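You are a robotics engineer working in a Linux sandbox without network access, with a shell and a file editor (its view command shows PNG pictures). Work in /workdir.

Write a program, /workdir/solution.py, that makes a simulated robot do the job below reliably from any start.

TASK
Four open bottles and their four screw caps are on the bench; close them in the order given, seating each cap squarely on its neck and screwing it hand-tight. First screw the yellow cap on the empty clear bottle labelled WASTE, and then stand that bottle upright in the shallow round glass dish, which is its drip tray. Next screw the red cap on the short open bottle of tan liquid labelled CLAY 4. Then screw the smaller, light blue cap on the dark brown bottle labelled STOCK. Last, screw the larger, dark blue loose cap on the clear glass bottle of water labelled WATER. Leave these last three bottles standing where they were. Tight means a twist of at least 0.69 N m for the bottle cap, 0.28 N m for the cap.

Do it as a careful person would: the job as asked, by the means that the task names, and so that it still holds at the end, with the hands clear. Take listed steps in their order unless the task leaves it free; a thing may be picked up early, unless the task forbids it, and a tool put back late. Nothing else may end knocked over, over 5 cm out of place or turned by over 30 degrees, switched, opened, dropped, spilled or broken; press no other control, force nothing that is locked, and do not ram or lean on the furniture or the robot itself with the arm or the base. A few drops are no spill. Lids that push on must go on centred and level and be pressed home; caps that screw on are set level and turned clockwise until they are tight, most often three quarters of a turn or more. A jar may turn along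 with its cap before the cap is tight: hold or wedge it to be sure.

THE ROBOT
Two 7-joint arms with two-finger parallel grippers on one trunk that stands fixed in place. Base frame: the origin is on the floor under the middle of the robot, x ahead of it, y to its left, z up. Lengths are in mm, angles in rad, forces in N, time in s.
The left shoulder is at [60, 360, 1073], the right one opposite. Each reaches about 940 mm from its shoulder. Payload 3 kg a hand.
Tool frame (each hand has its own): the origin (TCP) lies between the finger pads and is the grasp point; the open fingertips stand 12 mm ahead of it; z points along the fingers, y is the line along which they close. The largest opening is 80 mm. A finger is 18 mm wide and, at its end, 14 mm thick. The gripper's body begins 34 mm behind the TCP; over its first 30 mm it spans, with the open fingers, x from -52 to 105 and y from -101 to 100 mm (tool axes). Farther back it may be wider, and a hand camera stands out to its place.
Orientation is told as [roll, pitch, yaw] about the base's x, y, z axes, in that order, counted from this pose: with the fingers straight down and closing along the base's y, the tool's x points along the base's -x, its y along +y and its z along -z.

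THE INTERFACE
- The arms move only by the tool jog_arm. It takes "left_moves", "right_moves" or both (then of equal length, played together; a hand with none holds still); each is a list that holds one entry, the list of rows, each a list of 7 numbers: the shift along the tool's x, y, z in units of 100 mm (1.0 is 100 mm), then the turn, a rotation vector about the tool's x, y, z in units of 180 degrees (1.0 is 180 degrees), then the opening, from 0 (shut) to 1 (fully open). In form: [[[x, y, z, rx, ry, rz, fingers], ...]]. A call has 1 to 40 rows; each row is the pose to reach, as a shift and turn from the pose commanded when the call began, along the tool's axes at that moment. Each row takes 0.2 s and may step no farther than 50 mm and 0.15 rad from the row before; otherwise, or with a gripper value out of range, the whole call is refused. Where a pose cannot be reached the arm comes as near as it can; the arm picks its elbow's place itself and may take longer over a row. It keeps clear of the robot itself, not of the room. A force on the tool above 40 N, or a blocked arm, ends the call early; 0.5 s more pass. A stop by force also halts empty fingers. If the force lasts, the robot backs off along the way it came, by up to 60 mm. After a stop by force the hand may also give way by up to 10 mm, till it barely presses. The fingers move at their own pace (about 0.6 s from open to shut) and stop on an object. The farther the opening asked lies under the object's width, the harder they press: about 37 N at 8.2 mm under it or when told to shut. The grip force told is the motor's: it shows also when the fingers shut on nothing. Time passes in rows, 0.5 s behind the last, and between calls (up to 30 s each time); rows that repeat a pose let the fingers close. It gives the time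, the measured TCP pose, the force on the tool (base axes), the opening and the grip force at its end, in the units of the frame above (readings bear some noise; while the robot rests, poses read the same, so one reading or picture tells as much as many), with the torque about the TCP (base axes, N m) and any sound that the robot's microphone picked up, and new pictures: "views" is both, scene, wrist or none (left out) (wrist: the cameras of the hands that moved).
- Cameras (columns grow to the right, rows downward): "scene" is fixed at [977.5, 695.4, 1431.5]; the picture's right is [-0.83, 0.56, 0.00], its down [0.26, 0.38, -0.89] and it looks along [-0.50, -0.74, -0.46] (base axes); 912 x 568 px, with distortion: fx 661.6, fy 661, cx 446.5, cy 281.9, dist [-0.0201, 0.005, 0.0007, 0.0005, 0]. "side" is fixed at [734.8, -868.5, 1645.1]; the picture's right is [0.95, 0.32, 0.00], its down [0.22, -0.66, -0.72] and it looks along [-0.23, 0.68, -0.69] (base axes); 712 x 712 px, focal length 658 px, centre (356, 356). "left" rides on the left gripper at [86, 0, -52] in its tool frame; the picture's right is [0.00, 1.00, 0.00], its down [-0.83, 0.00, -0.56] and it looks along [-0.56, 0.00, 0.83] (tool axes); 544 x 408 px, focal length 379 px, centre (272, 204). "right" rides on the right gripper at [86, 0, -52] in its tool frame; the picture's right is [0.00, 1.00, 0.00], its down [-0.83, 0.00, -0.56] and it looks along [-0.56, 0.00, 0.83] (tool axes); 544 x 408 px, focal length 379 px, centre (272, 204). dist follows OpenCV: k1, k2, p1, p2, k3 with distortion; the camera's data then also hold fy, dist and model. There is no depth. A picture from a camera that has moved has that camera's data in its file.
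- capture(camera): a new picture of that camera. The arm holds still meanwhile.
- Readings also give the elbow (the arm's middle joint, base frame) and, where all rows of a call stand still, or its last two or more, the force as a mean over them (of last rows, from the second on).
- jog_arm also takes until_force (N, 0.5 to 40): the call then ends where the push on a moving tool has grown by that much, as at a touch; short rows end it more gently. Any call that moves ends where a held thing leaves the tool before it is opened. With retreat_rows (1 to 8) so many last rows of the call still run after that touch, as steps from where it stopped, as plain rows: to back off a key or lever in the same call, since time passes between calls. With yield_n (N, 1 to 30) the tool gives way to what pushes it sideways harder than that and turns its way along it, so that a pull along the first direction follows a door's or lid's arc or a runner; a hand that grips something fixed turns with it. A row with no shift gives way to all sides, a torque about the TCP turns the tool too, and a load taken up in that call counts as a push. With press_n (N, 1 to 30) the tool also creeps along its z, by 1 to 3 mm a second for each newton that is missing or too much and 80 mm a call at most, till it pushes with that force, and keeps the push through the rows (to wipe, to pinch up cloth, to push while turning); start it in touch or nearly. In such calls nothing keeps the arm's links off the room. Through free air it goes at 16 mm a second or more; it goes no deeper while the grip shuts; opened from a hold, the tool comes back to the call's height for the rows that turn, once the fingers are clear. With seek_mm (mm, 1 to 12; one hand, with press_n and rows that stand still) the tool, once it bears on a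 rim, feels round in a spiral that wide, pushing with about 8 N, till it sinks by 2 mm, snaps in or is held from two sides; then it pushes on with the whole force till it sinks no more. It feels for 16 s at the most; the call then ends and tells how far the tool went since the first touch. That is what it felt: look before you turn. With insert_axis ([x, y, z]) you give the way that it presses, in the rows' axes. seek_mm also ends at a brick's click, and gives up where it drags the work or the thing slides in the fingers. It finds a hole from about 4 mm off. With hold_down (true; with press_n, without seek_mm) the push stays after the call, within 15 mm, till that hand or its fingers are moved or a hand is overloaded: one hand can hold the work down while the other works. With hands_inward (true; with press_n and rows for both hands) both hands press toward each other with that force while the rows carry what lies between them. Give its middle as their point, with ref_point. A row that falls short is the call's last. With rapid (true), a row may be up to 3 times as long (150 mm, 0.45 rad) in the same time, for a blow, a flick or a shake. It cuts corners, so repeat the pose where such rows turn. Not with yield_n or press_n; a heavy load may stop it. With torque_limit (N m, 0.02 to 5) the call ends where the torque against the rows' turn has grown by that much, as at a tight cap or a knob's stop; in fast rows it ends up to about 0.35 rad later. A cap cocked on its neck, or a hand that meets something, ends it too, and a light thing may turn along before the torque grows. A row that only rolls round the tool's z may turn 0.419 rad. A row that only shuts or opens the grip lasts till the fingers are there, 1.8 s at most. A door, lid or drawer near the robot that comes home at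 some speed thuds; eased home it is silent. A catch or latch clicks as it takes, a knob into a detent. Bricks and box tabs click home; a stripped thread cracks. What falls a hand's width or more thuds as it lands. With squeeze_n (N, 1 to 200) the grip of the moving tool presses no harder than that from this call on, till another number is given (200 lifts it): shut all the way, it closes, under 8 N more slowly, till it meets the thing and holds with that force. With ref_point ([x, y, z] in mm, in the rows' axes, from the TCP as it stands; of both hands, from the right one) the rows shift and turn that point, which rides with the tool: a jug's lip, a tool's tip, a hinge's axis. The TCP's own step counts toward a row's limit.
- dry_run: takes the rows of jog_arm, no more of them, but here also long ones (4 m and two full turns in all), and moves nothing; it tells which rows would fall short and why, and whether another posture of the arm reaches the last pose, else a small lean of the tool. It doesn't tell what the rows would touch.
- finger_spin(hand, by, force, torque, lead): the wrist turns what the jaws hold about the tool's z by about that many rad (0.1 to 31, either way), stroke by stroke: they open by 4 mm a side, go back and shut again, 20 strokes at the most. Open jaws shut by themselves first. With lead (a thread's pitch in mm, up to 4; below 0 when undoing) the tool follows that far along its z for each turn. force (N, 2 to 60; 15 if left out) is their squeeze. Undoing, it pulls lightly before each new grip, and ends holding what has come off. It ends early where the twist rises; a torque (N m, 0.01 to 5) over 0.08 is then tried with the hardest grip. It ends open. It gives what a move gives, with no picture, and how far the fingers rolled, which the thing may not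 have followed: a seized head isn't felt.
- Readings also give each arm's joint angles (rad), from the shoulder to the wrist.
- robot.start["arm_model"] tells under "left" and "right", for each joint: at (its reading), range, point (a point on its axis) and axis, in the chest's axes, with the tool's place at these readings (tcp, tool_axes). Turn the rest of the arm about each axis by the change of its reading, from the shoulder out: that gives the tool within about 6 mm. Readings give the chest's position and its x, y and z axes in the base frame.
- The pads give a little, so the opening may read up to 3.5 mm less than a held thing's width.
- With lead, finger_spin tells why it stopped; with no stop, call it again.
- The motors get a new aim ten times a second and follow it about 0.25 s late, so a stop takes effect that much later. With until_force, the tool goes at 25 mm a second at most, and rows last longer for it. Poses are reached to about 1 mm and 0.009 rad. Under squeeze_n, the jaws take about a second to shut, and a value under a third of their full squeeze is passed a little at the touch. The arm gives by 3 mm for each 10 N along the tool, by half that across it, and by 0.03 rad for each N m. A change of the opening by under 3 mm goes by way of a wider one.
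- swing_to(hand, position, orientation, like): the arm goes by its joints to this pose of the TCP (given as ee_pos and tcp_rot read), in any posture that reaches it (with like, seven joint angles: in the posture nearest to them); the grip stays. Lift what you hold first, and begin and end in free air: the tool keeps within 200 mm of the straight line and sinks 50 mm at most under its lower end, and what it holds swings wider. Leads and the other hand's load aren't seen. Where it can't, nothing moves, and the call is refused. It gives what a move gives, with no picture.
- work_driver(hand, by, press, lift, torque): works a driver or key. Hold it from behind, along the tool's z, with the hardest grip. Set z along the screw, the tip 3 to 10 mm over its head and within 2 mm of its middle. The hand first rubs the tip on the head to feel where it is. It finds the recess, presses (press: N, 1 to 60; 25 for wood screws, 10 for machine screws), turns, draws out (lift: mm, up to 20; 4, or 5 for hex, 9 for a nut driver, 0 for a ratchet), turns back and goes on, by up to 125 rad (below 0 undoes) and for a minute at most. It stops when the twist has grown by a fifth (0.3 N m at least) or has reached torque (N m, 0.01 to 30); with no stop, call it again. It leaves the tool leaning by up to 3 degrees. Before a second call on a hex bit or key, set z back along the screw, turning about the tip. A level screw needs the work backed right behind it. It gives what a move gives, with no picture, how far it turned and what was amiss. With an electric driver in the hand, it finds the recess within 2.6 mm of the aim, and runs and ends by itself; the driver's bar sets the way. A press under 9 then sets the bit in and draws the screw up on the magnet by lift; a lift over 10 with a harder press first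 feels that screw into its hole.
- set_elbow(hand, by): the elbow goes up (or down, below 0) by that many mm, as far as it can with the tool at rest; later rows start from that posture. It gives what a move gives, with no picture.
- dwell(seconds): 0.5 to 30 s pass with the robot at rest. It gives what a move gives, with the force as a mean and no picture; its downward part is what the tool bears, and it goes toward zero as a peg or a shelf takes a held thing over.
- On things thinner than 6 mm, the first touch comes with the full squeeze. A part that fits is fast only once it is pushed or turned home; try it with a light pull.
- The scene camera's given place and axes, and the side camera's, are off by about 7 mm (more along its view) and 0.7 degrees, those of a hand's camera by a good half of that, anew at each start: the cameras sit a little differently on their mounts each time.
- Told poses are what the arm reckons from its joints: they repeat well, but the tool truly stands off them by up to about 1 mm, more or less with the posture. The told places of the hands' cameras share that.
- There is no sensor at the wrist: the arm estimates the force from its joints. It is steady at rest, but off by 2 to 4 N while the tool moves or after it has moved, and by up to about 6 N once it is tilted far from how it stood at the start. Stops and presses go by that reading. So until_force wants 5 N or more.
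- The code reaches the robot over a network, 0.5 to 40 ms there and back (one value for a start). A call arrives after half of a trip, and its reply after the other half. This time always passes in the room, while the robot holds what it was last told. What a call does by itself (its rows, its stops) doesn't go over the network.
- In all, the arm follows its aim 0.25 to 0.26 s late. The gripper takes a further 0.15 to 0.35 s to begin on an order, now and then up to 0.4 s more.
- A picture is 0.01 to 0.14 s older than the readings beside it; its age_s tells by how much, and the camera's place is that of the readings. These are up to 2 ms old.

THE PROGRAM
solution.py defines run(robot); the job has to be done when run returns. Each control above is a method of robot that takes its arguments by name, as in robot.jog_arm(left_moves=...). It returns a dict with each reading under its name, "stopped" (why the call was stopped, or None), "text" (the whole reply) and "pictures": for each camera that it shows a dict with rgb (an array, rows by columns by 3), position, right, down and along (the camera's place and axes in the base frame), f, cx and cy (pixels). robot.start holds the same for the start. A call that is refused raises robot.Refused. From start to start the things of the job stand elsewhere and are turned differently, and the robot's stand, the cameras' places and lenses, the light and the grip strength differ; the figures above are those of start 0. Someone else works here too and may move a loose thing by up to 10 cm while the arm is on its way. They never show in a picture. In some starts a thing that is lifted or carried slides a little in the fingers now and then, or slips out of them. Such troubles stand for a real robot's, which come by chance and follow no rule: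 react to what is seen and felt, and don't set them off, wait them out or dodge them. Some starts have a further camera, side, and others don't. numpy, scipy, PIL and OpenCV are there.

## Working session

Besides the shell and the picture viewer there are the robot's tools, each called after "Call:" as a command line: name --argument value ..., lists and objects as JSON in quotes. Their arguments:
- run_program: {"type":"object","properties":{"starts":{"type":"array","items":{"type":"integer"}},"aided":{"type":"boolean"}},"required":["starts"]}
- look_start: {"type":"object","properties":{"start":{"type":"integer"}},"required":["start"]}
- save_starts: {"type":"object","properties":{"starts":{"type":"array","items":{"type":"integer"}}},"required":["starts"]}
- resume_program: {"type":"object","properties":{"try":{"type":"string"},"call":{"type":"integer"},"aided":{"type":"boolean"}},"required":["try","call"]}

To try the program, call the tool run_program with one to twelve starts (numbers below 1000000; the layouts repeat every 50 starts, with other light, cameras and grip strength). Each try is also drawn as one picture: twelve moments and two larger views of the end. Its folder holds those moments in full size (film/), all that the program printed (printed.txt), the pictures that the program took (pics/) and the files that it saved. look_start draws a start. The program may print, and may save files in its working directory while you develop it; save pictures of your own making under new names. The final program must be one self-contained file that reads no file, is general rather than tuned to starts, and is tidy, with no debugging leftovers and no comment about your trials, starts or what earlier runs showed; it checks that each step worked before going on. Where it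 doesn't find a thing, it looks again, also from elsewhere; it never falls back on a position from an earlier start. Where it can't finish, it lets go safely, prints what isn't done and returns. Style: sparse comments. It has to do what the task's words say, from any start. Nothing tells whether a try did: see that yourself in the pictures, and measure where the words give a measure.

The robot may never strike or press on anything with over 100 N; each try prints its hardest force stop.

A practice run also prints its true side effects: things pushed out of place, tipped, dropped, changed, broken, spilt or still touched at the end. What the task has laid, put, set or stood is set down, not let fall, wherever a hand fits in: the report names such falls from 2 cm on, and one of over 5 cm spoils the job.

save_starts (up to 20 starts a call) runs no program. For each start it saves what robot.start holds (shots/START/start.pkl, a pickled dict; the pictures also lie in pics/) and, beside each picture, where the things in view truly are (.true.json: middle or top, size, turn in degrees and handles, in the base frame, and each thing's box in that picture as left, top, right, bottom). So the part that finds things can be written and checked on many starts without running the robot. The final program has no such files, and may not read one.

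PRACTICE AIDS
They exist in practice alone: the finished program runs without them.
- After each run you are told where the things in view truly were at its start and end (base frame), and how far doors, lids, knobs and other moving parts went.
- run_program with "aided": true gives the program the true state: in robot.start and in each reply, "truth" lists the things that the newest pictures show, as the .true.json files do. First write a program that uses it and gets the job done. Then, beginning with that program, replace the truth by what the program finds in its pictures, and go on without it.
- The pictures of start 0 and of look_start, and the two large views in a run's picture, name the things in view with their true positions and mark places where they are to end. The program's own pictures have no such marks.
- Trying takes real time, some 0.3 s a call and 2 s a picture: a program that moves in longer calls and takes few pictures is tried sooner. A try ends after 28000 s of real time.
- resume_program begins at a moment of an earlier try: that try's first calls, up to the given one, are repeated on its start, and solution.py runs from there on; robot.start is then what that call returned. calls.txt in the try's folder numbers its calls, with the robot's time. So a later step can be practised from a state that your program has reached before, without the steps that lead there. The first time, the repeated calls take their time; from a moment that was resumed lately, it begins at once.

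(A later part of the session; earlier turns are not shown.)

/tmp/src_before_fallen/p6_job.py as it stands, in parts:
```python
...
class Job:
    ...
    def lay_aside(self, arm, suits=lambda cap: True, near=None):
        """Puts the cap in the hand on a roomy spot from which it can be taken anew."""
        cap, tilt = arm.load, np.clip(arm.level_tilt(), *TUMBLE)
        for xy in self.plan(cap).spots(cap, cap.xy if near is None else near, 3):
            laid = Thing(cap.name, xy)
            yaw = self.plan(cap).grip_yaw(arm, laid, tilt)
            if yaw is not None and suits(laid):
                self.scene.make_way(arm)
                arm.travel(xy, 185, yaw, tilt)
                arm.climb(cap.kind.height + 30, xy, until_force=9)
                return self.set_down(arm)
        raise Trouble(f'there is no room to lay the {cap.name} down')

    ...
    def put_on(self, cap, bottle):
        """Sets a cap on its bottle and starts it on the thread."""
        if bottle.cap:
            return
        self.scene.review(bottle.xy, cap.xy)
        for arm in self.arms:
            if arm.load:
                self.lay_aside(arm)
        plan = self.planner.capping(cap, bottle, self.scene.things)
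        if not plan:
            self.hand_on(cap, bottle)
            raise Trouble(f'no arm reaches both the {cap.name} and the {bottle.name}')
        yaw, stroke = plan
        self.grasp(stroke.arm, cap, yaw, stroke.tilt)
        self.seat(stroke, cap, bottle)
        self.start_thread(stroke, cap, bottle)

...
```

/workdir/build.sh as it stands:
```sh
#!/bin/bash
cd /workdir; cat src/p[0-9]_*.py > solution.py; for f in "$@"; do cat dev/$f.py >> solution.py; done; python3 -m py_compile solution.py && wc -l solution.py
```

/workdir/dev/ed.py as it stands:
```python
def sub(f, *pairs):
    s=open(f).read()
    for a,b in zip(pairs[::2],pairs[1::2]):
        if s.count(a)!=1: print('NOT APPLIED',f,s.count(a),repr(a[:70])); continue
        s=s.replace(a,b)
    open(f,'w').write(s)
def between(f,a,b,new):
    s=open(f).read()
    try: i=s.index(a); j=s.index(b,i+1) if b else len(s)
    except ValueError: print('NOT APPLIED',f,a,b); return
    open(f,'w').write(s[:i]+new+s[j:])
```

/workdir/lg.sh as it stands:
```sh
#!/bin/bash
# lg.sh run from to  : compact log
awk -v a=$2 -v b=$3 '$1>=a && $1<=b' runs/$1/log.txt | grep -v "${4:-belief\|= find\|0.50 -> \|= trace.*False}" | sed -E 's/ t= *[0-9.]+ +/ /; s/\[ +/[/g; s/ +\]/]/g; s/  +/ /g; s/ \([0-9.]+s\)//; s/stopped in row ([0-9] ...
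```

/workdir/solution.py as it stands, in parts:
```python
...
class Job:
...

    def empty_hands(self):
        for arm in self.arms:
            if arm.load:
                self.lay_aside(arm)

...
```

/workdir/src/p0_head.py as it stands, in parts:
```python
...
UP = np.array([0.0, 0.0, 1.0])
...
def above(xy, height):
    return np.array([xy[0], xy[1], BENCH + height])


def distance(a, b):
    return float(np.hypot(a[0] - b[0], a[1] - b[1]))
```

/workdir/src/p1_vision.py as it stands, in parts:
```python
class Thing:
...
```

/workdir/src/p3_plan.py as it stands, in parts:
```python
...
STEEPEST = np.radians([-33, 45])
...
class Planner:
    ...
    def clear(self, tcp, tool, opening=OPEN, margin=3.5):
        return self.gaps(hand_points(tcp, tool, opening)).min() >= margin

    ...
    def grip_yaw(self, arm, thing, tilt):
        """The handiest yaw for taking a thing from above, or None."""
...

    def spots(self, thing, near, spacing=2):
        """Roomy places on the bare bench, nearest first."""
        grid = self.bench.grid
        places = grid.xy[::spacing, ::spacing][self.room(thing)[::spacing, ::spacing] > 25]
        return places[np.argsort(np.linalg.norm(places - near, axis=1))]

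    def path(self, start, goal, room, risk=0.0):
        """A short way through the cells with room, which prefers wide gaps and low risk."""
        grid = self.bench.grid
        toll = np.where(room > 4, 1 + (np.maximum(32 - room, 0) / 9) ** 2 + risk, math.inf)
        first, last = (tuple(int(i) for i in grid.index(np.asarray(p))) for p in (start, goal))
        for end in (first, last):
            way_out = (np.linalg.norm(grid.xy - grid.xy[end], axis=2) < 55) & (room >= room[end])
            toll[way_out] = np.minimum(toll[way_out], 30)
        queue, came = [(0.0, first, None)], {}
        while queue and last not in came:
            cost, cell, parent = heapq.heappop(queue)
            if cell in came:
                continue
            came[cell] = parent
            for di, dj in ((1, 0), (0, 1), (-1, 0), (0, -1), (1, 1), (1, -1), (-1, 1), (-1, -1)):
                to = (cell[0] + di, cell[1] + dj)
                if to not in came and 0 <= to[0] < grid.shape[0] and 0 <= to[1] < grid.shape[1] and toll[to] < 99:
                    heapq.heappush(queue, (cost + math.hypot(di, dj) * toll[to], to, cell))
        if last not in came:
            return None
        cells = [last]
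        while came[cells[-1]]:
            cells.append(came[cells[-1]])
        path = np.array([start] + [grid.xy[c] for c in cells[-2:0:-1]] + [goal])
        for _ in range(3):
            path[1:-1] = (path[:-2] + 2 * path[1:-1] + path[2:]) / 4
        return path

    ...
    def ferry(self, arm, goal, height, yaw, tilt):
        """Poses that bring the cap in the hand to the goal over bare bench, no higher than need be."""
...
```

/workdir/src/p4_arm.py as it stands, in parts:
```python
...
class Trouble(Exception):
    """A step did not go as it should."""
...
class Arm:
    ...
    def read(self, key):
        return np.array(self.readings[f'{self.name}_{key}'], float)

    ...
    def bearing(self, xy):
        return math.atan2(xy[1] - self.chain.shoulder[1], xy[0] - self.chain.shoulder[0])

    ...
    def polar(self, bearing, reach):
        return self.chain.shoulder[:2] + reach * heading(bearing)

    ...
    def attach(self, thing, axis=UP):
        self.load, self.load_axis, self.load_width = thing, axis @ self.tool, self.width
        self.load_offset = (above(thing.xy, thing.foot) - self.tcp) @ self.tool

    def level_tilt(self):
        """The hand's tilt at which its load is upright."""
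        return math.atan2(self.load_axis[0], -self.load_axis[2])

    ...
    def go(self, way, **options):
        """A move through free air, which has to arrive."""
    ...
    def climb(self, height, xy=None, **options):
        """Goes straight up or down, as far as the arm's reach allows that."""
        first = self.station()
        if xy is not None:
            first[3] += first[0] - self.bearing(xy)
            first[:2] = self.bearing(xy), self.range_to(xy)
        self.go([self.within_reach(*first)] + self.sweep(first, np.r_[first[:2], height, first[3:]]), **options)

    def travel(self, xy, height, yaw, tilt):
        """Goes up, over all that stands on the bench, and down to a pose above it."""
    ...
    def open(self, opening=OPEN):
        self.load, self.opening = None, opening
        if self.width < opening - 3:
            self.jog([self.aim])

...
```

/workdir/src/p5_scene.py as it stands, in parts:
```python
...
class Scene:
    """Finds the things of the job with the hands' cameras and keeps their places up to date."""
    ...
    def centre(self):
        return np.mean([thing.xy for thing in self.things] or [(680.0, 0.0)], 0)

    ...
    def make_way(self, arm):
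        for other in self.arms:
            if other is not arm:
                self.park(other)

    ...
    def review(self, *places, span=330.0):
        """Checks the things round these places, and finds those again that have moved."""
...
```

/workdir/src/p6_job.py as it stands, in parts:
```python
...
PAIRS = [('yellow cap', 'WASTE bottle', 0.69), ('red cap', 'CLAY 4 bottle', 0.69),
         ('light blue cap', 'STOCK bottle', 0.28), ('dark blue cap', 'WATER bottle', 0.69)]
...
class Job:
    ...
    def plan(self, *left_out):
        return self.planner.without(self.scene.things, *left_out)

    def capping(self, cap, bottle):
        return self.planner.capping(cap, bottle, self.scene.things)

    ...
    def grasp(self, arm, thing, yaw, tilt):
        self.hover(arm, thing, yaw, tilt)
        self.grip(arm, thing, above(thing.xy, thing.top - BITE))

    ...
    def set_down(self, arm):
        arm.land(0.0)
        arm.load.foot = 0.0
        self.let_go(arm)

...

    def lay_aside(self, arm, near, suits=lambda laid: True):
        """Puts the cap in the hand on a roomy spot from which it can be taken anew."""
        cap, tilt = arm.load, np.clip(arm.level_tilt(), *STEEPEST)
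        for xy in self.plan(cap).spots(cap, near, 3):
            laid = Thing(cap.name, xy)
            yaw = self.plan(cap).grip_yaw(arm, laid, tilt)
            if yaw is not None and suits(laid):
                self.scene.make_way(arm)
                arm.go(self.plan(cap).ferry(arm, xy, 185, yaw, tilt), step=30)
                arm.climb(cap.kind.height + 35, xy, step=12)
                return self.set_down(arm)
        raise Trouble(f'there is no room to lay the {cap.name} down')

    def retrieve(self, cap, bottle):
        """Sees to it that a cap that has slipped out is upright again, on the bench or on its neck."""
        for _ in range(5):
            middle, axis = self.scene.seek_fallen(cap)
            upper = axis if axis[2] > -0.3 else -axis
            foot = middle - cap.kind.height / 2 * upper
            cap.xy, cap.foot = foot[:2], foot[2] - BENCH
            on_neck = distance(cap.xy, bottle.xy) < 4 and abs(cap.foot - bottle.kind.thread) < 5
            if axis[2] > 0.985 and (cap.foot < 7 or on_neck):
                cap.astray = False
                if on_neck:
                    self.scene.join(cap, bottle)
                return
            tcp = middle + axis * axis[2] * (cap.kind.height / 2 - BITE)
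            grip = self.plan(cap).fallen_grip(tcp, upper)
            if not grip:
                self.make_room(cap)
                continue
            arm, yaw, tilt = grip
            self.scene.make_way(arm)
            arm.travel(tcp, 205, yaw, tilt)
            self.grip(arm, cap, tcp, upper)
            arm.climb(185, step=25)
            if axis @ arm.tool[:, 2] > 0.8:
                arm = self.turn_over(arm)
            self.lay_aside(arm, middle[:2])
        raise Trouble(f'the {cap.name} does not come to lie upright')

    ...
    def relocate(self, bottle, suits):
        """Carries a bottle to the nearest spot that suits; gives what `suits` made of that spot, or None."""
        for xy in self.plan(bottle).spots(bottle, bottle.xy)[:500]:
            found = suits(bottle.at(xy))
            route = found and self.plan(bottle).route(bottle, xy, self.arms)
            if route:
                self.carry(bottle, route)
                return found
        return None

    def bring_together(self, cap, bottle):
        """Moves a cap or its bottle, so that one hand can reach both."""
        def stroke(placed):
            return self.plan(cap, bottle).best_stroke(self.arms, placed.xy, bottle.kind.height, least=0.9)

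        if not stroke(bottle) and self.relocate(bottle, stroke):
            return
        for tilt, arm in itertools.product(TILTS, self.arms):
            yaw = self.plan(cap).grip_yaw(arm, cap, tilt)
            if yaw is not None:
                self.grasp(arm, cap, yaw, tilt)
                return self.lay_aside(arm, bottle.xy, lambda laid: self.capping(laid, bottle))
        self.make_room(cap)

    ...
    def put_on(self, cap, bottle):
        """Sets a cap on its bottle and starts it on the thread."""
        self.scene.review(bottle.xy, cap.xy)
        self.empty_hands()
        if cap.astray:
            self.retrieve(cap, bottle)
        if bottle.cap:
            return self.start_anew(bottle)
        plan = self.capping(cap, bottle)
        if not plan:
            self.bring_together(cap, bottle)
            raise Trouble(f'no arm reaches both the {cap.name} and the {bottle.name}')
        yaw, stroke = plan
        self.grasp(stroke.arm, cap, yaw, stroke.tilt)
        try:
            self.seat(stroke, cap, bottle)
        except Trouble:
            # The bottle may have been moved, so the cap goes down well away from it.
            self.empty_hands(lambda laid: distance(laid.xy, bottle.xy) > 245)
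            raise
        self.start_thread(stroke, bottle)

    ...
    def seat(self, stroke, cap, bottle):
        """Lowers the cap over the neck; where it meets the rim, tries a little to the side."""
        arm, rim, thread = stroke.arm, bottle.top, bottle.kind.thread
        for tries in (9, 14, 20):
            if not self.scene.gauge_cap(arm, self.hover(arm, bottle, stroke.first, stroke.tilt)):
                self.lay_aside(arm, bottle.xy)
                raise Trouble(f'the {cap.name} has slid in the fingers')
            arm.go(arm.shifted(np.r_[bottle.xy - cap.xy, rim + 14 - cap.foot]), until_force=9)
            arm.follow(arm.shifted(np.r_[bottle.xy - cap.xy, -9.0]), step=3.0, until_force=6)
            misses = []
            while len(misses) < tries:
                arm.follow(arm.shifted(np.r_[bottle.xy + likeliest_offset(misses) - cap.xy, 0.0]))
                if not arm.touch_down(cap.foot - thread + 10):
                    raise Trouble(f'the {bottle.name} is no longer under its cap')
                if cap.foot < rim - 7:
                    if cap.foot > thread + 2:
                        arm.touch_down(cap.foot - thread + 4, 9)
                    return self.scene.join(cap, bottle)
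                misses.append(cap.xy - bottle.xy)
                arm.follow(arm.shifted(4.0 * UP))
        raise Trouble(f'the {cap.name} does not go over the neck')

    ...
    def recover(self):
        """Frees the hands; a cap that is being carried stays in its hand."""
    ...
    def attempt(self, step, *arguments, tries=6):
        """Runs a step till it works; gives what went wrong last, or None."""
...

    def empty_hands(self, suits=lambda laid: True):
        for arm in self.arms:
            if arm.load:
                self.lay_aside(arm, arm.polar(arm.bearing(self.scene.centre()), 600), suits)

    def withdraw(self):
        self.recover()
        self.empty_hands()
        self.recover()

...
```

```bash
cd /workdir && python3 - <<'E'
exec(open('dev/ed.py').read())
sub('src/p6_job.py','def lay_aside(self, arm, near, suits=lambda laid: True):','def lay_aside(self, arm, suits=lambda laid: True, near=None):',
'spots(cap, near, 3)','spots(cap, cap.xy if near is None else near, 3)',
'self.lay_aside(arm, middle[:2])','self.lay_aside(arm, near=middle[:2])',
'self.lay_aside(arm, bottle.xy, lambda laid: self.capping(laid, bottle))','self.lay_aside(arm, lambda laid: self.capping(laid, bottle), bottle.xy)',
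'                self.lay_aside(arm, bottle.xy)\n','                self.lay_aside(arm)\n',
'''            self.empty_hands(lambda laid: distance(laid.xy, bottle.xy) > 245)
''','''            if stroke.arm.load:
                self.lay_aside(stroke.arm, lambda laid: distance(laid.xy, bottle.xy) > 245)
''',
'def empty_hands(self, suits=lambda laid: True):','def empty_hands(self):',
'self.lay_aside(arm, arm.polar(arm.bearing(self.scene.centre()), 600), suits)','self.lay_aside(arm)')
E
cat dev/e7.py dev/e9.py; sed -n 20,50p dev/ps.py
```

```text
def _steps(self):
    yield 'find', self.scene.survey
    named = self.scene.named
    rng = np.random.default_rng(int(abs(self.robot.start['left_ee_pos'][0]) * 10))
    modes = list(rng.permutation(['side', 'high', 'high', 'neck']))
    def drop(cap, bottle, mode):
        self.scene.review(bottle.xy, cap.xy, span=100)
        yaw, stroke = self.planner.capping(cap, bottle, self.scene.things); arm = stroke.arm
        self.grasp(arm, cap, yaw, stroke.tilt)
        if mode == 'side':
            xy = self.plan(cap).spots(cap, cap.xy + [60, 0])[0]
            arm.travel(xy, 185, arm.bearing(xy) - arm.side * 3, 0.95)
            z = 185
            while z > 60 and self.planner.clear(above(xy, z - 10), arm.tool): z -= 10
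            arm.climb(z)
        elif mode == 'high':
            xy = bottle.xy + rng.uniform(30, 70) * heading(rng.uniform(-3, 3))
            arm.go(self.plan(cap).ferry(arm, xy, arm.bearing(xy), 180), step=25)
        else:
            self.scene.gauge(arm, self.hover(arm, bottle, stroke.first, stroke.tilt))
            arm.go(arm.shifted(np.r_[bottle.xy - cap.xy + rng.choice([0, 0, 3, 6]) * heading(1), bottle.top + 5 - cap.foot]), until_force=9)
        arm.open(); cap.foot = 0.0; cap.fallen = True
        self.recover()
    def safe(fn, *a):
        try: fn(*a)
        except (Trouble, TypeError) as e:
            print(e); self.withdraw()
    def fix(cap, bottle, mode):
        print(_S['n'], cap.name, mode, self.attempt(self.put_on if mode == 'neck' else lambda c, b: (self.empty_hands(), self.retrieve(c, b)), cap, bottle, tries=1 + (mode == 'neck')))
        self.withdraw()
    for (c, b, *_), mode in zip(PAIRS, modes):
        yield 'cycle', safe, drop, named[c], named[b], mode
        yield 'fix', fix, named[c], named[b], mode
Job.steps = _steps


import random
_g0 = Scene.gauge_cap
def _g1(self, arm, view):
    ok = _g0(self, arm, view)
    if ok and not arm.load.cap and random.random() < 0.35:
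        th = {'yellow cap': random.uniform(4, 7), 'red cap': random.uniform(6, 10), 'light blue cap': random.uniform(5, 10), 'dark blue cap': random.uniform(5, 9)}[arm.load.name]
        ax = random.choice([-1, 1]) * arm.tool[:, 1]
        L('COCK', arm.load.name, th); print('COCK', _S['n'], arm.load.name, round(th, 1))
        arm.go([(arm.aim[0], Rot.from_rotvec(ax * math.radians(th)).as_matrix() @ arm.aim[1])])
    return ok
Scene.gauge_cap = _g1
    if rng.random()<MOVE:
        t=S.things[rng.integers(9)]
        for _ in range(99):
            xy=t.xy+rng.uniform(40,100)*heading(rng.uniform(0,7))
            if free(t,xy) and ((xy-o)@R)[0]<810: t.xy=xy;job.notes.append('moved '+t.name);break
    for t in S.things: B.height[np.linalg.norm(B.grid.xy-t.xy,axis=2)<t.kind.radius+12]=0
    N=job.notes;nop=lambda *a,**k:None
    S.review=S.survey=S.park=S.make_way=S.overlook=nop;S.shows_inside=lambda *a:True
    for a in job.arms: a.look=nop;a.travel=nop;a.level_tilt=lambda a=a:a.tilt;a.climb=lambda h,xy=None,a=a,**k:a.load and setattr(a.load,'xy',xy)
    job.hover=job.take_hold=job.release_hold=job.recover=nop
    job.turn_home=lambda b,h,s,l:N.append(f'T{math.degrees(s.tilt):.0f}/{math.degrees(s.first-s.last):.0f}')
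    def grasp(arm,t,yaw,tilt): arm.load=t;arm.tilt=tilt;job.taken_from=t.xy
    def seat(st,cap,b): cap.xy=b.xy;S.join(cap,b);st.arm.load=None;N.append(f'{cap.name[0]}{math.degrees(st.tilt):.0f}')
    def carry(b,route,dish=None): job.homes.setdefault(b,(b.xy,route.arm));N.append(f"{'carry' if b.cap else 'OPEN'}{distance(b.xy,route.path[-1]):.0f}^{route.lift:.0f}");b.xy=route.path[-1];b.foot=4.0*bool(dish)
    def set_down(arm): N.append('aside');arm.load=None
    job.grasp,job.seat,job.carry,job.set_down=grasp,seat,carry,set_down;job.start_thread=lambda st,b:setattr(b,'threaded',True)
    job.info=(r,o,[(S.named[n].xy-o)@R for n in BOX])
    return job
MOVE=0.4
def go(seed):
    job=make(seed)
    for st in job.steps():
        f=job.attempt(*st[1:],tries=3)
        if f: return job,f'FAIL {st[0]}: {f}'
    return job,'ok'
if __name__=='__main__':
    for seed in range(int(sys.argv[1]),int(sys.argv[2])):
        t0=time.time();job,r=go(seed);print(seed,r,f'{time.time()-t0:.0f}s',*job.notes,*((job.info[0][5:],job.info[1],*job.info[2]) if r!='ok' else ()),flush=True)
```

```bash
cd /workdir && cat > dev/e13.py <<'E'


_M = {'mode': None}
_c0 = Scene.confirm
def _c1(self, thing, view, *a):
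    if _M['mode'] == 'gone' and any(arm.load for arm in self.arms):
        _M['mode'] = None
        return False
    return _c0(self, thing, view, *a)
Scene.confirm = _c1
_gr0 = Job.grip
def _gr1(self, arm, thing, tcp, axis=UP):
    if _M['mode'] == 'slid':
        _M['mode'] = None
        _gr0(self, arm, thing, tcp + 13 * UP, axis)
        thing.foot += 13; arm.attach(thing); return
    return _gr0(self, arm, thing, tcp, axis)
Job.grip = _gr1
def _steps(self):
    yield 'find', self.scene.survey
    named = self.scene.named
    rng = np.random.default_rng(int(abs(self.robot.start['left_ee_pos'][0]) * 10))
    modes = list(rng.permutation(['side', 'high', 'gone', 'slid']))
    def drop(cap, bottle, mode):
        if mode in ('gone', 'slid'):
            _M['mode'] = mode; return
        self.scene.review(bottle.xy, cap.xy, span=100)
        yaw, stroke = self.planner.capping(cap, bottle, self.scene.things); arm = stroke.arm
        self.grasp(arm, cap, yaw, stroke.tilt)
        if mode == 'side':
            xy = self.plan(cap).spots(cap, cap.xy + [60, 0])[0]
            arm.travel(xy, 185, arm.bearing(xy) - arm.side * 3, 0.95)
            z = 185
            while z > 60 and self.planner.clear(above(xy, z - 10), arm.tool): z -= 10
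            arm.climb(z)
        else:
            xy = self.plan(cap).spots(cap, bottle.xy)[0]
            arm.go(self.plan(cap).ferry(arm, xy, 180, arm.bearing(xy), 0.3), step=25)
        arm.open(); cap.foot = 0.0; cap.astray = True
        self.recover()
    def safe(fn, *a):
        try: fn(*a)
        except (Trouble, TypeError) as e:
            print(e); self.withdraw()
    def fix(cap, bottle, mode):
        print(_S['n'], cap.name, mode, self.attempt(self.put_on, cap, bottle, tries=3))
        self.withdraw()
    for (c, b, *_), mode in zip(PAIRS, modes):
        yield 'cycle', safe, drop, named[c], named[b], mode
        yield 'fix', fix, named[c], named[b], mode
Job.steps = _steps
E
./build.sh dbg e13
```

```text
2012 solution.py
```

Call:
run_program --starts '[251,256,260,275,277,278]' --aided true

```text
start 251: the program ran to its end; ended at 758 s after 343 calls; force stops 0; side effects: water bottle/cap on the floor; water bottle/cap was dropped, not set down; picture: runs/026_start251/film.png
truly, at the start (base frame, mm): waste bottle middle [613.0, 88.0, 970.0], turned -85.0 degrees; petri dish middle [638.0, -538.0, 907.0], turned 139.0 degrees; sample bottle middle [799.0, 155.0, 957.0], turned -99.0 degrees; lab bottle middle [686.0, -30.0, 968.0], turned -89.0 degrees; water bottle middle [725.0, -191.0, 970.0], turned 92.0 degrees; bottle cap middle [620.0, -230.0, 913.0], turned -90.0 degrees; bottle cap middle [630.0, 230.0, 915.0], turned -90.0 degrees; cap middle [620.0, -110.0, 913.0], turned -90.0 degrees; long capillary tube middle [873.0, -396.0, 1072.0]; medium capillary tube middle [900.0, -279.0, 1072.0]; green capillary tube middle [884.0, -343.0, 1037.0]; bottle cap middle [700.0, 310.0, 913.0], turned -90.0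 degrees; gas manifold middle [872.0, -265.0, 994.0], turned -90.0 degrees; vial head middle [897.0, -357.0, 995.0], turned -90.0 degrees; vial head middle [911.0, -296.0, 1000.0], turned -90.0 degrees; vial head middle [887.0, -418.0, 995.0], turned -90.0 degrees
truly, at the end (base frame, mm): waste bottle middle [614.0, 86.0, 970.0], turned -93.0 degrees; petri dish middle [638.0, -538.0, 907.0], turned 139.0 degrees; sample bottle middle [800.0, 155.0, 957.0], turned -106.0 degrees; lab bottle middle [720.0, 68.0, 968.0], turned -88.0 degrees; water bottle middle [725.0, -191.0, 970.0], turned 92.0 degrees
truly, parts that move: centrifuge mains switch turns from -12 (shut) to 12 (open) degrees: -12 at the start, -12 to -12 on the way, -12 at the end; centrifuge lid turns from 0 (shut) to 100 (open) degrees: -0 at the start, -0 to -0 on the way, -0 at the end
!! 53 seat the yellow cap has slid in the fingers
36 yellow cap slid None
!! 87 hover the CLAY 4 bottle is no longer where it was
78 red cap gone None
!! 179 put_on no arm reaches both the light blue cap and the STOCK bottle
141 light blue cap side None
!! 254 seek_fallen the dark blue cap is nowhere to be seen
!! 295 seek_fallen the dark blue cap is nowhere to be seen
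!! 341 seek_fallen the dark blue cap is nowhere to be seen
211 dark blue cap high the dark blue cap is nowhere to be seen
All four bottles are closed.
real 767 s, cpu 25 s, calls 343, views 90

start 256: the program ran to its end; ended at 648 s after 288 calls; force stops 0; side effects: none; picture: runs/026_start256/film.png
truly, at the start (base frame, mm): waste bottle middle [642.0, 41.0, 970.0], turned 55.0 degrees; petri dish middle [731.0, -481.0, 907.0], turned -114.0 degrees; sample bottle middle [840.0, 135.0, 957.0], turned 77.0 degrees; lab bottle middle [750.0, -23.0, 968.0], turned -22.0 degrees; water bottle middle [816.0, -144.0, 970.0], turned -86.0 degrees; bottle cap middle [680.0, 230.0, 915.0], turned -90.0 degrees; bottle cap middle [750.0, 310.0, 913.0], turned -90.0 degrees; bottle cap middle [670.0, -230.0, 913.0], turned -90.0 degrees; cap middle [670.0, -110.0, 913.0], turned -90.0 degrees; medium capillary tube middle [950.0, -280.0, 1072.0]; long capillary tube middle [923.0, -396.0, 1072.0]; tube cap middle [989.0, 270.0, 966.0], turned -90.0 degrees; tube cap middle [989.0, 310.0, 966.0], turned -90.0 degrees; centrifuge mains switch middle [846.0, 535.0, 941.0], turned to -12.0 degrees (shut -12.0, open 12.0); green capillary tube middle [934.0, -343.0, 1037.0]
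truly, at the end (base frame, mm): waste bottle middle [641.0, 41.0, 970.0], turned 54.0 degrees; petri dish middle [731.0, -481.0, 907.0], turned -114.0 degrees; sample bottle middle [840.0, 135.0, 957.0], turned 77.0 degrees; lab bottle middle [749.0, -24.0, 968.0], turned -23.0 degrees; water bottle middle [813.0, -144.0, 970.0], turned -86.0 degrees
truly, parts that move: centrifuge mains switch turns from -12 (shut) to 12 (open) degrees: -12 at the start, -12 to -12 on the way, -12 at the end; centrifuge lid turns from 0 (shut) to 100 (open) degrees: -0 at the start, -0 to -0 on the way, -0 at the end; centrifuge stop button slides from 0 (shut) to 3 (open) mm: -0 at the start, -0 to -0 on the way, -0 at the end; top drawer slides from 0 (shut) to 475 (open) mm: 0 at the start, 0 to 0 on the way, 0 at the end
!! 51 hover the WASTE bottle is no longer where it was
38 yellow cap gone None
!! 155 lay_aside there is no room to lay the red cap down
!! 169 lay_aside there is no room to lay the red cap down
!! 183 lay_aside there is no room to lay the red cap down
100 red cap side there is no room to lay the red cap down
205 light blue cap high None
!! 265 seat the dark blue cap has slid in the fingers
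246 dark blue cap slid None
All four bottles are closed.
real 697 s, cpu 24 s, calls 288, views 63

start 260: the program ran to its end; ended at 771 s after 326 calls; force stops 0; side effects: waste bottle/cap on the floor; picture: runs/026_start260/film.png
truly, at the start (base frame, mm): waste bottle middle [343.0, 461.0, 970.0], turned 88.0 degrees; petri dish middle [673.0, 136.0, 907.0], turned -32.0 degrees; sample bottle middle [393.0, 632.0, 957.0], turned 52.0 degrees; lab bottle middle [522.0, 515.0, 968.0], turned -51.0 degrees; water bottle middle [590.0, 323.0, 970.0], turned -135.0 degrees; cap middle [445.0, 361.0, 913.0], turned -45.0 degrees; bottle cap middle [212.0, 608.0, 915.0], turned -45.0 degrees; bottle cap middle [530.0, 276.0, 913.0], turned -45.0 degrees; bottle cap middle [205.0, 714.0, 913.0], turned -45.0 degrees; tube cap middle [402.0, 855.0, 966.0], turned -45.0 degrees; medium capillary tube middle [763.0, 439.0, 1072.0]; vial head middle [744.0, 486.0, 998.0], turned -45.0 degrees; sample tube middle [402.0, 855.0, 936.0], turned -45.0 degrees; tube cap middle [374.0, 883.0, 966.0], turned -45.0 degrees
truly, at the end (base frame, mm): waste bottle middle [343.0, 461.0, 970.0], turned 88.0 degrees; petri dish middle [673.0, 136.0, 907.0], turned -32.0 degrees; sample bottle middle [392.0, 632.0, 957.0], turned 51.0 degrees; lab bottle middle [520.0, 515.0, 968.0], turned -51.0 degrees; water bottle middle [587.0, 323.0, 970.0], turned -138.0 degrees; bottle cap middle [392.0, 632.0, 1004.0], turned -21.0 degrees; tube cap middle [317.0, 940.0, 966.0], turned -45.0 degrees; tube cap middle [345.0, 912.0, 966.0], turned -45.0 degrees; centrifuge mains switch middle [113.0, 941.0, 941.0], turned to -12.0 degrees (shut -12.0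, open 12.0); tube cap middle [374.0, 883.0, 966.0], turned -45.0 degrees; tube cap middle [402.0, 855.0, 966.0], turned -45.0 degrees; centrifuge lid middle [142.0, 1104.0, 1063.0], turned to -0.0 degrees (shut 0.0, open 100.0); sample tube middle [317.0, 940.0, 936.0], turned -45.0 degrees; sample tube middle [345.0, 912.0, 936.0], turned -45.0 degrees; sample tube middle [374.0, 883.0, 936.0], turned -45.0 degrees; tube stand middle [346.0, 884.0, 915.0], turned -45.0 degrees
truly, parts that move: pressure knob turns from 0 (shut) to 270 (open) degrees: 135 at the start, 135 to 135 on the way, 135 at the end; centrifuge mains switch turns from -12 (shut) to 12 (open) degrees: -12 at the start, -12 to -12 on the way, -12 at the end; centrifuge lid turns from 0 (shut) to 100 (open) degrees: -0 at the start, -0 to -0 on the way, -0 at the end; centrifuge stop button slides from 0 (shut) to 3 (open) mm: -0 at the start, -0 to -0 on the way, -0 at the end; centrifuge start button slides from 0 (shut) to 3 (open) mm: -0 at the start, -0 to -0 on the way, -0 at the end; top drawer slides from 0 (shut) to 475 (open) mm: 0 at the start, 0 to 0 on the way, 0 at the end
!! 118 seek_fallen the yellow cap is nowhere to be seen
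!! 156 seek_fallen the yellow cap is nowhere to be seen
!! 203 seek_fallen the yellow cap is nowhere to be seen
73 yellow cap high the yellow cap is nowhere to be seen
the left hand did not get through
222 red cap side None
!! 257 hover the STOCK bottle is no longer where it was
246 light blue cap gone None
!! 303 seat the dark blue cap has slid in the fingers
289 dark blue cap slid None
All four bottles are closed.
real 865 s, cpu 105 s, calls 326, views 97

start 275: the program ran to its end; ended at 624 s after 297 calls; force stops 0; side effects: none; picture: runs/026_start275/film.png
truly, at the start (base frame, mm): waste bottle middle [680.0, 134.0, 970.0], turned -87.0 degrees; petri dish middle [715.0, -480.0, 907.0], turned 60.0 degrees; sample bottle middle [789.0, 118.0, 957.0], turned 93.0 degrees; lab bottle middle [741.0, -30.0, 968.0], turned -13.0 degrees; water bottle middle [720.0, -261.0, 970.0], turned -103.0 degrees; bottle cap middle [620.0, -230.0, 913.0], turned -90.0 degrees; cap middle [620.0, -110.0, 913.0], turned -90.0 degrees; medium capillary tube middle [900.0, -280.0, 1072.0]; long capillary tube middle [873.0, -396.0, 1072.0]; bottle cap middle [630.0, 230.0, 915.0], turned -90.0 degrees; green capillary tube middle [884.0, -343.0, 1037.0]; gas manifold middle [871.0, -265.0, 994.0], turned -90.0 degrees; vial head middle [911.0, -297.0, 1000.0], turned -90.0 degrees; vial head middle [897.0, -357.0, 995.0], turned -90.0 degrees; vial head middle [919.0, -233.0, 998.0], turned -90.0 degrees; bottle cap middle [700.0, 310.0, 913.0], turned -90.0 degrees
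truly, at the end (base frame, mm): waste bottle middle [680.0, 134.0, 970.0], turned -87.0 degrees; petri dish middle [715.0, -480.0, 907.0], turned 60.0 degrees; sample bottle middle [790.0, 117.0, 957.0], turned 89.0 degrees; lab bottle middle [841.0, 31.0, 968.0], turned -10.0 degrees; water bottle middle [721.0, -261.0, 970.0], turned -106.0 degrees
truly, parts that move: centrifuge mains switch turns from -12 (shut) to 12 (open) degrees: -12 at the start, -12 to -12 on the way, -12 at the end; centrifuge lid turns from 0 (shut) to 100 (open) degrees: -0 at the start, -0 to -0 on the way, -0 at the end; centrifuge stop button slides from 0 (shut) to 3 (open) mm: -0 at the start, -0 to -0 on the way, -0 at the end; centrifuge start button slides from 0 (shut) to 3 (open) mm: -0 at the start, -0 to -0 on the way, -0 at the end; top drawer slides from 0 (shut) to 475 (open) mm: 0 at the start, 0 to 0 on the way, 0 at the end
55 yellow cap side None
!! 101 hover the CLAY 4 bottle is no longer where it was
91 red cap gone None
144 light blue cap high None
!! 272 seat the dark blue cap has slid in the fingers
256 dark blue cap slid None
All four bottles are closed.
real 853 s, cpu 22 s, calls 297, views 69

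start 277: the program ran to its end; ended at 764 s after 322 calls; force stops 0; side effects: waste bottle/cap on the floor; picture: runs/026_start277/film.png
truly, at the start (base frame, mm): waste bottle middle [732.0, 9.0, 970.0], turned -102.0 degrees; petri dish middle [625.0, -536.0, 907.0], turned 47.0 degrees; sample bottle middle [702.0, 119.0, 957.0], turned -50.0 degrees; lab bottle middle [564.0, -23.0, 968.0], turned 73.0 degrees; water bottle middle [737.0, -98.0, 970.0], turned -7.0 degrees; bottle cap middle [580.0, 230.0, 915.0], turned -90.0 degrees; bottle cap middle [650.0, 310.0, 913.0], turned -90.0 degrees; bottle cap middle [570.0, -230.0, 913.0], turned -90.0 degrees; cap middle [570.0, -110.0, 913.0], turned -90.0 degrees; long capillary tube middle [823.0, -396.0, 1072.0]; medium capillary tube middle [850.0, -279.0, 1072.0]; green capillary tube middle [834.0, -343.0, 1037.0]; tube cap middle [889.0, 270.0, 966.0], turned -90.0 degrees; tube cap middle [889.0, 310.0, 966.0], turned -90.0 degrees
truly, at the end (base frame, mm): waste bottle middle [732.0, 9.0, 970.0], turned -102.0 degrees; petri dish middle [625.0, -536.0, 907.0], turned 47.0 degrees; sample bottle middle [702.0, 120.0, 957.0], turned -52.0 degrees; lab bottle middle [562.0, -24.0, 968.0], turned 67.0 degrees; water bottle middle [740.0, -97.0, 970.0], turned -17.0 degrees
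truly, parts that move: centrifuge mains switch turns from -12 (shut) to 12 (open) degrees: -12 at the start, -12 to -12 on the way, -12 at the end; centrifuge stop button slides from 0 (shut) to 3 (open) mm: -0 at the start, -0 to -0 on the way, -0 at the end; centrifuge start button slides from 0 (shut) to 3 (open) mm: -0 at the start, -0 to -0 on the way, -0 at the end; centrifuge lid turns from 0 (shut) to 100 (open) degrees: -0 at the start, -0 to -0 on the way, -0 at the end
!! 87 seek_fallen the yellow cap is nowhere to be seen
!! 131 seek_fallen the yellow cap is nowhere to be seen
!! 176 seek_fallen the yellow cap is nowhere to be seen
46 yellow cap high the yellow cap is nowhere to be seen
!! 186 hover the CLAY 4 bottle is no longer where it was
178 red cap gone None
235 light blue cap side None
!! 296 seat the dark blue cap has slid in the fingers
279 dark blue cap slid None
All four bottles are closed.
real 829 s, cpu 95 s, calls 322, views 85

start 278: the program ran to its end; ended at 793 s after 355 calls; force stops 0; side effects: waste bottle/cap on the floor; picture: runs/026_start278/film.png
truly, at the start (base frame, mm): waste bottle middle [717.0, -26.0, 970.0], turned -84.0 degrees; petri dish middle [687.0, -357.0, 907.0], turned 79.0 degrees; sample bottle middle [741.0, 132.0, 957.0], turned 145.0 degrees; lab bottle middle [841.0, 17.0, 968.0], turned 63.0 degrees; water bottle middle [803.0, -199.0, 970.0], turned -68.0 degrees; bottle cap middle [670.0, -230.0, 913.0], turned -90.0 degrees; cap middle [670.0, -110.0, 913.0], turned -90.0 degrees; bottle cap middle [680.0, 230.0, 915.0], turned -90.0 degrees; bottle cap middle [750.0, 310.0, 913.0], turned -90.0 degrees
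truly, at the end (base frame, mm): waste bottle middle [717.0, -26.0, 970.0], turned -84.0 degrees; petri dish middle [687.0, -357.0, 907.0], turned 79.0 degrees; sample bottle middle [740.0, 130.0, 957.0], turned 144.0 degrees; lab bottle middle [840.0, 14.0, 968.0], turned 57.0 degrees; water bottle middle [799.0, -91.0, 970.0], turned -62.0 degrees
truly, parts that move: top drawer slides from 0 (shut) to 475 (open) mm: 0 at the start, 0 to 0 on the way, 0 at the end
!! 94 seek_fallen the yellow cap is nowhere to be seen
!! 142 seek_fallen the yellow cap is nowhere to be seen
!! 191 seek_fallen the yellow cap is nowhere to be seen
48 yellow cap high the yellow cap is nowhere to be seen
!! 207 seat the red cap has slid in the fingers
193 red cap slid None
!! 241 hover the STOCK bottle is no longer where it was
229 light blue cap gone None
!! 328 put_on no arm reaches both the dark blue cap and the WATER bottle
297 dark blue cap side None
All four bottles are closed.
real 832 s, cpu 48 s, calls 355, views 91
```

```bash
cd /workdir && W=170 ./lg.sh 026_start256 118 206 | grep -v "overlook\|find_fallen\|let_go" | grep -v "^[0-9]* [lr] [0-9]* \(view \)\?p=.*w=\(7\|8\)" | head -70
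```

```text
118 >> grip left red cap@[712.04 224.84]^-0.0 [712.04 224.84 924.] [-0. -0. 1.]
119 l 5 uf9 p=[712.8 224.4 923.5] r=[-0.2 -0.4 -11.7] F=[-1.6 0.4 -0.5] M=[-0.02 -0.15 0.22] w=71.9 g=0.1 q3=0.2
120 l 1 p=[712.8 224.3 923.8] r=[-0.2 -0.4 -11.7] F=[-2.2 -0.2 -0.3] M=[-0.01 -0.16 0.24] w=55.9 g=34.7 q3=0.2
121 l 7 p=[711.9 225.7 1083.9] r=[-0.2 -0.4 -11.7] F=[-0.7 0.9 -1.8] M=[0.1 -0.02 -0.1] w=55.8 g=35.3 q3=0.2
121 >> turn_over left
122 l 12 p=[447.5 548.3 1286.5] r=[-0.4 0.2 25.7] F=[0.3 1.2 -1.1] M=[0.03 -0.01 -0.03] w=55.8 g=35.4 q3=-0.1
123 l 1 p=[448.2 546.7 1290.7] r=[0.3 -0.1 25.3] F=[-1.1 -0.4 -2.2] M=[0.07 0.05 -0.09] w=55.8 g=34.8 q3=-0.0
124 swi l 0 p=[559.8 -0.3 1289.9] r=[44.9 89.6 134.9] F=[-1.2 2.1 -1.6] M=[-0.14 0.04 0.] w=55.8 g=34.8 q3=0.3
126 swi r 0 p=[560.1 -97. 1290.2] r=[90.1 0. 0.1] F=[-0.9 -0.8 -2.3] M=[0.21 0.03 0.08] w=80.0 g=0.0 q3=0.7
127 r 6 uf9 p=[560. -17.2 1291.2] r=[90. 0. 0.1] F=[-1.7 -2.3 -2.2] M=[0.14 0.01 0.1] w=80.0 g=0.1 q3=0.8
128 r 1 p=[560. -17.3 1291.2] r=[90. 0. 0.1] F=[-1.4 -2.2 -1.8] M=[0.04 -0.1 0.11] w=55.0 g=35.0 q3=0.8
131 swi l 0 p=[454. 530.4 1290.] r=[0.1 0. 23.3] F=[-0.1 -2.1 -0.8] M=[0.44 -0.06 0.02] w=79.8 g=0.1 q3=-0.0
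132 swi r 0 p=[390.3 -634.8 1290.1] r=[0.1 0.2 -39.8] F=[1.9 0.8 -0.4] M=[-0.15 0.16 -0.1] w=55.0 g=34.8 q3=-0.1
132 >> lay_aside right
133 r 24 p=[709.5 -310.4 1084.8] r=[-0.2 -0.2 -15.6] F=[0.6 -1.6 1.3] M=[0.12 0.16 0.16] w=55.0 g=34.9 q3=0.3
134 r 10 p=[709.7 -310.4 965.1] r=[-0.3 -0.1 -15.5] F=[1.1 -1. -0.2] M=[0.11 0.36 0.21] w=55.0 g=34.1 q3=0.3
134 >> set_down right
135 r 1 uf8 p=[709.9 -310.3 942.3] r=[-0.2 -0.1 -15.5] F=[1.1 0.2 0.4] M=[-0.1 0.15 -0.17] w=55.0 g=34.8 q3=0.3
136 r 14 uf6.0 p=[710.4 -310.2 924.6] r=[-0.2 -0.1 -15.5] F=[1.5 -0.5 0.6] M=[0.24 0.07 0.05] w=55.0 g=34.8 q3=0.3 ['TOUCH 13]
140 TRUE bottle cap (710.0, -310.0, 915.0) 171.0 0 [900.0, 931.0]
150 = seek_fallen red cap@[710.11 -310.55]^0.0 -> ([710.1 -310.88 915.5], [0. -0. 1.]) 
150 >> capping red cap@[710.1 -310.88]^0.0
150 >> bring_together red cap@[710.1 -310.88]^0.0 CLAY 4 bottle@[838.08 133.34]^0.0
150 >> grasp right red cap@[710.1 -310.88]^0.0 -0.27 0.00
150 >> hover right red cap@[710.1 -310.88]^0.0 -0.27 0.00
153 = confirm red cap@[710.1 -310.88]^0.0 view153 -> True red cap@[710.2 -310.46]^0.0
153 >> grip right red cap@[710.2 -310.46]^0.0 [710.2 -310.46 924.] [0. 0. 1.]
154 r 4 uf9 p=[710.1 -310.6 924.] r=[-0.1 0.1 -15.7] F=[0.9 1.1 -0.1] M=[-0.13 0.13 0.07] w=71.9 g=0.2 q3=0.2
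155 r 1 p=[710.1 -310.6 923.9] r=[-0.1 0.1 -15.7] F=[1.4 0.7 -0.3] M=[-0.06 0.25 0.02] w=55.0 g=34.5 q3=0.2
155 >> lay_aside right fn [838.08 133.34]
155 >> capping red cap@[740. -280.]^0.0
155 >> capping red cap@[740. -310.]^0.0
155 >> capping red cap@[710. -310.]^0.0
155 >> capping red cap@[740. -340.]^0.0
155 >> capping red cap@[710. -340.]^0.0
155 >> capping red cap@[680. -340.]^0.0
155 >> capping red cap@[740. -370.]^0.0
155 >> capping red cap@[710. -370.]^0.0
155 >> capping red cap@[680. -370.]^0.0
155 >> capping red cap@[680. -580.]^0.0
155 !! TROUBLE lay_aside Trouble('there is no room to lay the red cap down')
155 >> recover 
156 r 17 p=[378.3 -650.6 1290.2] r=[0. -0.1 -42.4] F=[-0.5 -1.1 -0.3] M=[0.14 -0.12 0.03] w=55.0 g=35.1 q3=-0.2
156 >> put_on red cap@[378.44 -650.67]^366.3 CLAY 4 bottle@[838.08 133.34]^0.0
156 >> review [838.08 133.34] [378.44 -650.67]
158 TRUE bottle cap (379.0, -651.0, 1282.0) 144.0 0 [1266.0, 1297.0]
158 >> empty_hands 
158 >> lay_aside right
161 r 20 p=[679.9 -580.4 1084.6] r=[0. 0.5 -69.2] F=[-0.8 -0.7 0.1] M=[-0.04 -0.05 0.1] w=55.0 g=35.1 q3=-0.1
162 r 10 p=[680. -580.1 964.9] r=[0. 0.4 -69.2] F=[0.6 -0.8 -0.6] M=[0.13 0.1 0.16] w=55.0 g=34.9 q3=-0.0
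162 >> set_down right
163 r 1 uf8 p=[680. -580.1 942.6] r=[-0.1 0.5 -69.2] F=[0.6 -0.6 -0.5] M=[0.15 -0.15 0.08] w=55.0 g=35.0 q3=-0.0
164 r 14 uf6.0 p=[679.7 -580.1 924.] r=[-0.1 0.2 -69.3] F=[1.6 -0.4 0.3] M=[0.02 0.14 0.22] w=55.0 g=34.9 q3=-0.0 ['TOUCH 13]
166 >> capping red cap@[679.71 -580.13]^0.0
166 >> bring_together red cap@[679.71 -580.13]^0.0 CLAY 4 bottle@[840.05 133.59]^0.0
166 >> grasp right red cap@[679.71 -580.13]^0.0 -1.21 0.00
166 >> hover right red cap@[679.71 -580.13]^0.0 -1.21 0.00
167 TRUE bottle cap (680.0, -580.0, 915.0) 117.0 0 [900.0, 931.0]
167 = confirm red cap@[679.71 -580.13]^0.0 view167 -> True red cap@[679.96 -580.79]^0.0
167 >> grip right red cap@[679.96 -580.79]^0.0 [679.96 -580.79 924.] [0. 0. 1.]
168 r 4 uf9 p=[679.8 -580.5 923.4] r=[-0.1 0.2 -69.3] F=[0.2 -0.7 0.8] M=[0.18 -0.01 0.07] w=72.0 g=0.1 q3=-0.1
169 r 1 p=[679.8 -580.6 923.5] r=[-0.1 0.2 -69.3] F=[0.3 -1.1 0.2] M=[0.27 0.01 0.02] w=55.0 g=35.0 q3=-0.1
169 >> lay_aside right fn [840.05 133.59]
169 >> capping red cap@[740. -280.]^0.0
169 >> capping red cap@[740. -310.]^0.0
169 >> capping red cap@[710. -310.]^0.0
169 >> capping red cap@[740. -340.]^0.0
169 >> capping red cap@[710. -340.]^0.0
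169 >> capping red cap@[680. -340.]^0.0
169 >> capping red cap@[740. -370.]^0.0
```

```bash
cd /workdir && python3 - <<'E'
exec(open('dev/ed.py').read())
between('src/p3_plan.py','    def spots(','    def path(','''    def spots(self, thing, near):
        """Free places on the bare bench, the near and roomy ones first."""
        places, room = self.bench.grid.xy[::2, ::2], self.room(thing)[::2, ::2]
        cost = np.linalg.norm(places - near, axis=2) + 12 * np.maximum(27 - room, 0)
        return places[room > 14][np.argsort(cost[room > 14])[:500]]

''')
between('src/p6_job.py','    def lay_aside(','    def retrieve(','''    def resting_place(self, arm, cap, tilt, near, suits):
        """The nearest spot that suits and on which this hand can lay a cap, with the yaw for that; or None."""
        for xy in self.plan(cap).spots(cap, near):
            laid = Thing(cap.name, xy)
            yaw = self.plan(cap).grip_yaw(arm, laid, tilt)
            if yaw is not None and suits(laid):
                return xy, yaw
        return None

    def lay_aside(self, arm, suits=lambda laid: True, near=None):
        """Puts the cap in the hand on a spot from which it can be taken anew."""
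        cap, tilt = arm.load, np.clip(arm.level_tilt(), *STEEPEST)
        place = self.resting_place(arm, cap, tilt, cap.xy if near is None else near, suits)
        if not place:
            raise Trouble(f'there is no room to lay the {cap.name} down')
        xy, yaw = place
        self.scene.make_way(arm)
        arm.go(self.plan(cap).ferry(arm, xy, 185, yaw, tilt), step=30)
        arm.climb(cap.kind.height + 35, xy, step=12)
        self.set_down(arm)

''')
sub('src/p6_job.py','spots(bottle, bottle.xy)[:500]','spots(bottle, bottle.xy)',
'''            if yaw is not None:
                self.grasp(arm, cap, yaw, tilt)
                return self.lay_aside(arm, lambda laid: self.capping(laid, bottle), bottle.xy)
''','''            place = yaw is not None and self.resting_place(arm, cap, tilt, bottle.xy,
                                                           lambda laid: self.capping(laid, bottle))
            if place:
                self.grasp(arm, cap, yaw, tilt)
                return self.lay_aside(arm, near=place[0])
''')
sub('dev/ps.py','a.look=nop;a.travel=nop;','a.look=nop;a.travel=a.go=job.planner.ferry=nop;')
E
./build.sh && python3 dev/lint.py; cat dev/ps.sh; time dev/ps.sh 2>&1 | tail -15 | cut -c1-250
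```

```text
1890 solution.py
unused local refine mount
unused local refine mount
unused attrs set()
#!/bin/bash
cd /workdir; export OMP_NUM_THREADS=1; n=${1:-200}
timeout 560 python3 dev/ps.py 0 $n > /tmp/ps0.txt 2>&1 & timeout 560 python3 dev/ps.py $n $((2*n)) > /tmp/ps1.txt 2>&1; wait
cat /tmp/ps[01].txt > /tmp/ps.txt; wc -l < /tmp/ps.txt
grep -v " ok " /tmp/ps.txt | sed -E 's/^[0-9]+ //; s/ [0-9]+s .*//' | sort | uniq -c | sort -rn | head -12 | cut -c1-150
for k in '\^165' OPEN aside; do echo "$k $(grep -c "$k" /tmp/ps.txt)"; done
400
\^165 4
OPEN 3
aside 3
real	7m59.040s
user	14m38.815s
sys	0m1.085s
```

```bash
cd /workdir && grep -H -B1 "TROUBLE hover.*cap slipped" runs/01[6-9]*/log.txt runs/02[0-5]*/log.txt | grep jog | sed -E 's/runs.//; s/.log.txt-/ /; s/t=.*jog//; s/r=\[.*w=/w=/; s/the held thing.*//' | cut -c1-170; ./build.sh dbg
```

```text
016_start56 265  r 14  p=[ 683.5  -90.1 1040.3] w=0.0 g=31.6 q3=0.5 ['stopped in row 8 (right hand): 
017_start8 267  l 16  p=[602.2  57.9 950.4] w=0.0 g=23.0 q3=0.8 ['stopped in row 8 (left hand): 
018_start77 316  r 14  p=[ 607.8 -211.7 1028.7] w=0.0 g=32.0 q3=0.3 ['stopped in row 7 (right hand): 
022_start159  50  l 19  p=[ 691.6  217.4 1030.2] w=0.0 g=27.5 q3=0.2 ['stopped in row 9 (left hand): 
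022_start160 259  l 16  p=[451.9 445.1 981.3] w=0.0 g=23.1 q3=0.3 ['stopped in row 10 (left hand): 
023_start214 195  l 13  p=[ 717.7  141.9 1055. ] w=0.0 g=18.7 q3=0.3 ['heard: thud', 'stopped in row 12 (left hand): 
025_start206 308  r 14  p=[ 683.7  -89.6 1039.7] w=0.0 g=22.0 q3=0.5 ['stopped in row 8 (right hand): 
025_start227  49  l 20  p=[ 668.   230.5 1003.2] w=0.0 g=24.8 q3=-0.2 ['stopped in row 7 (left hand): 
1971 solution.py
```

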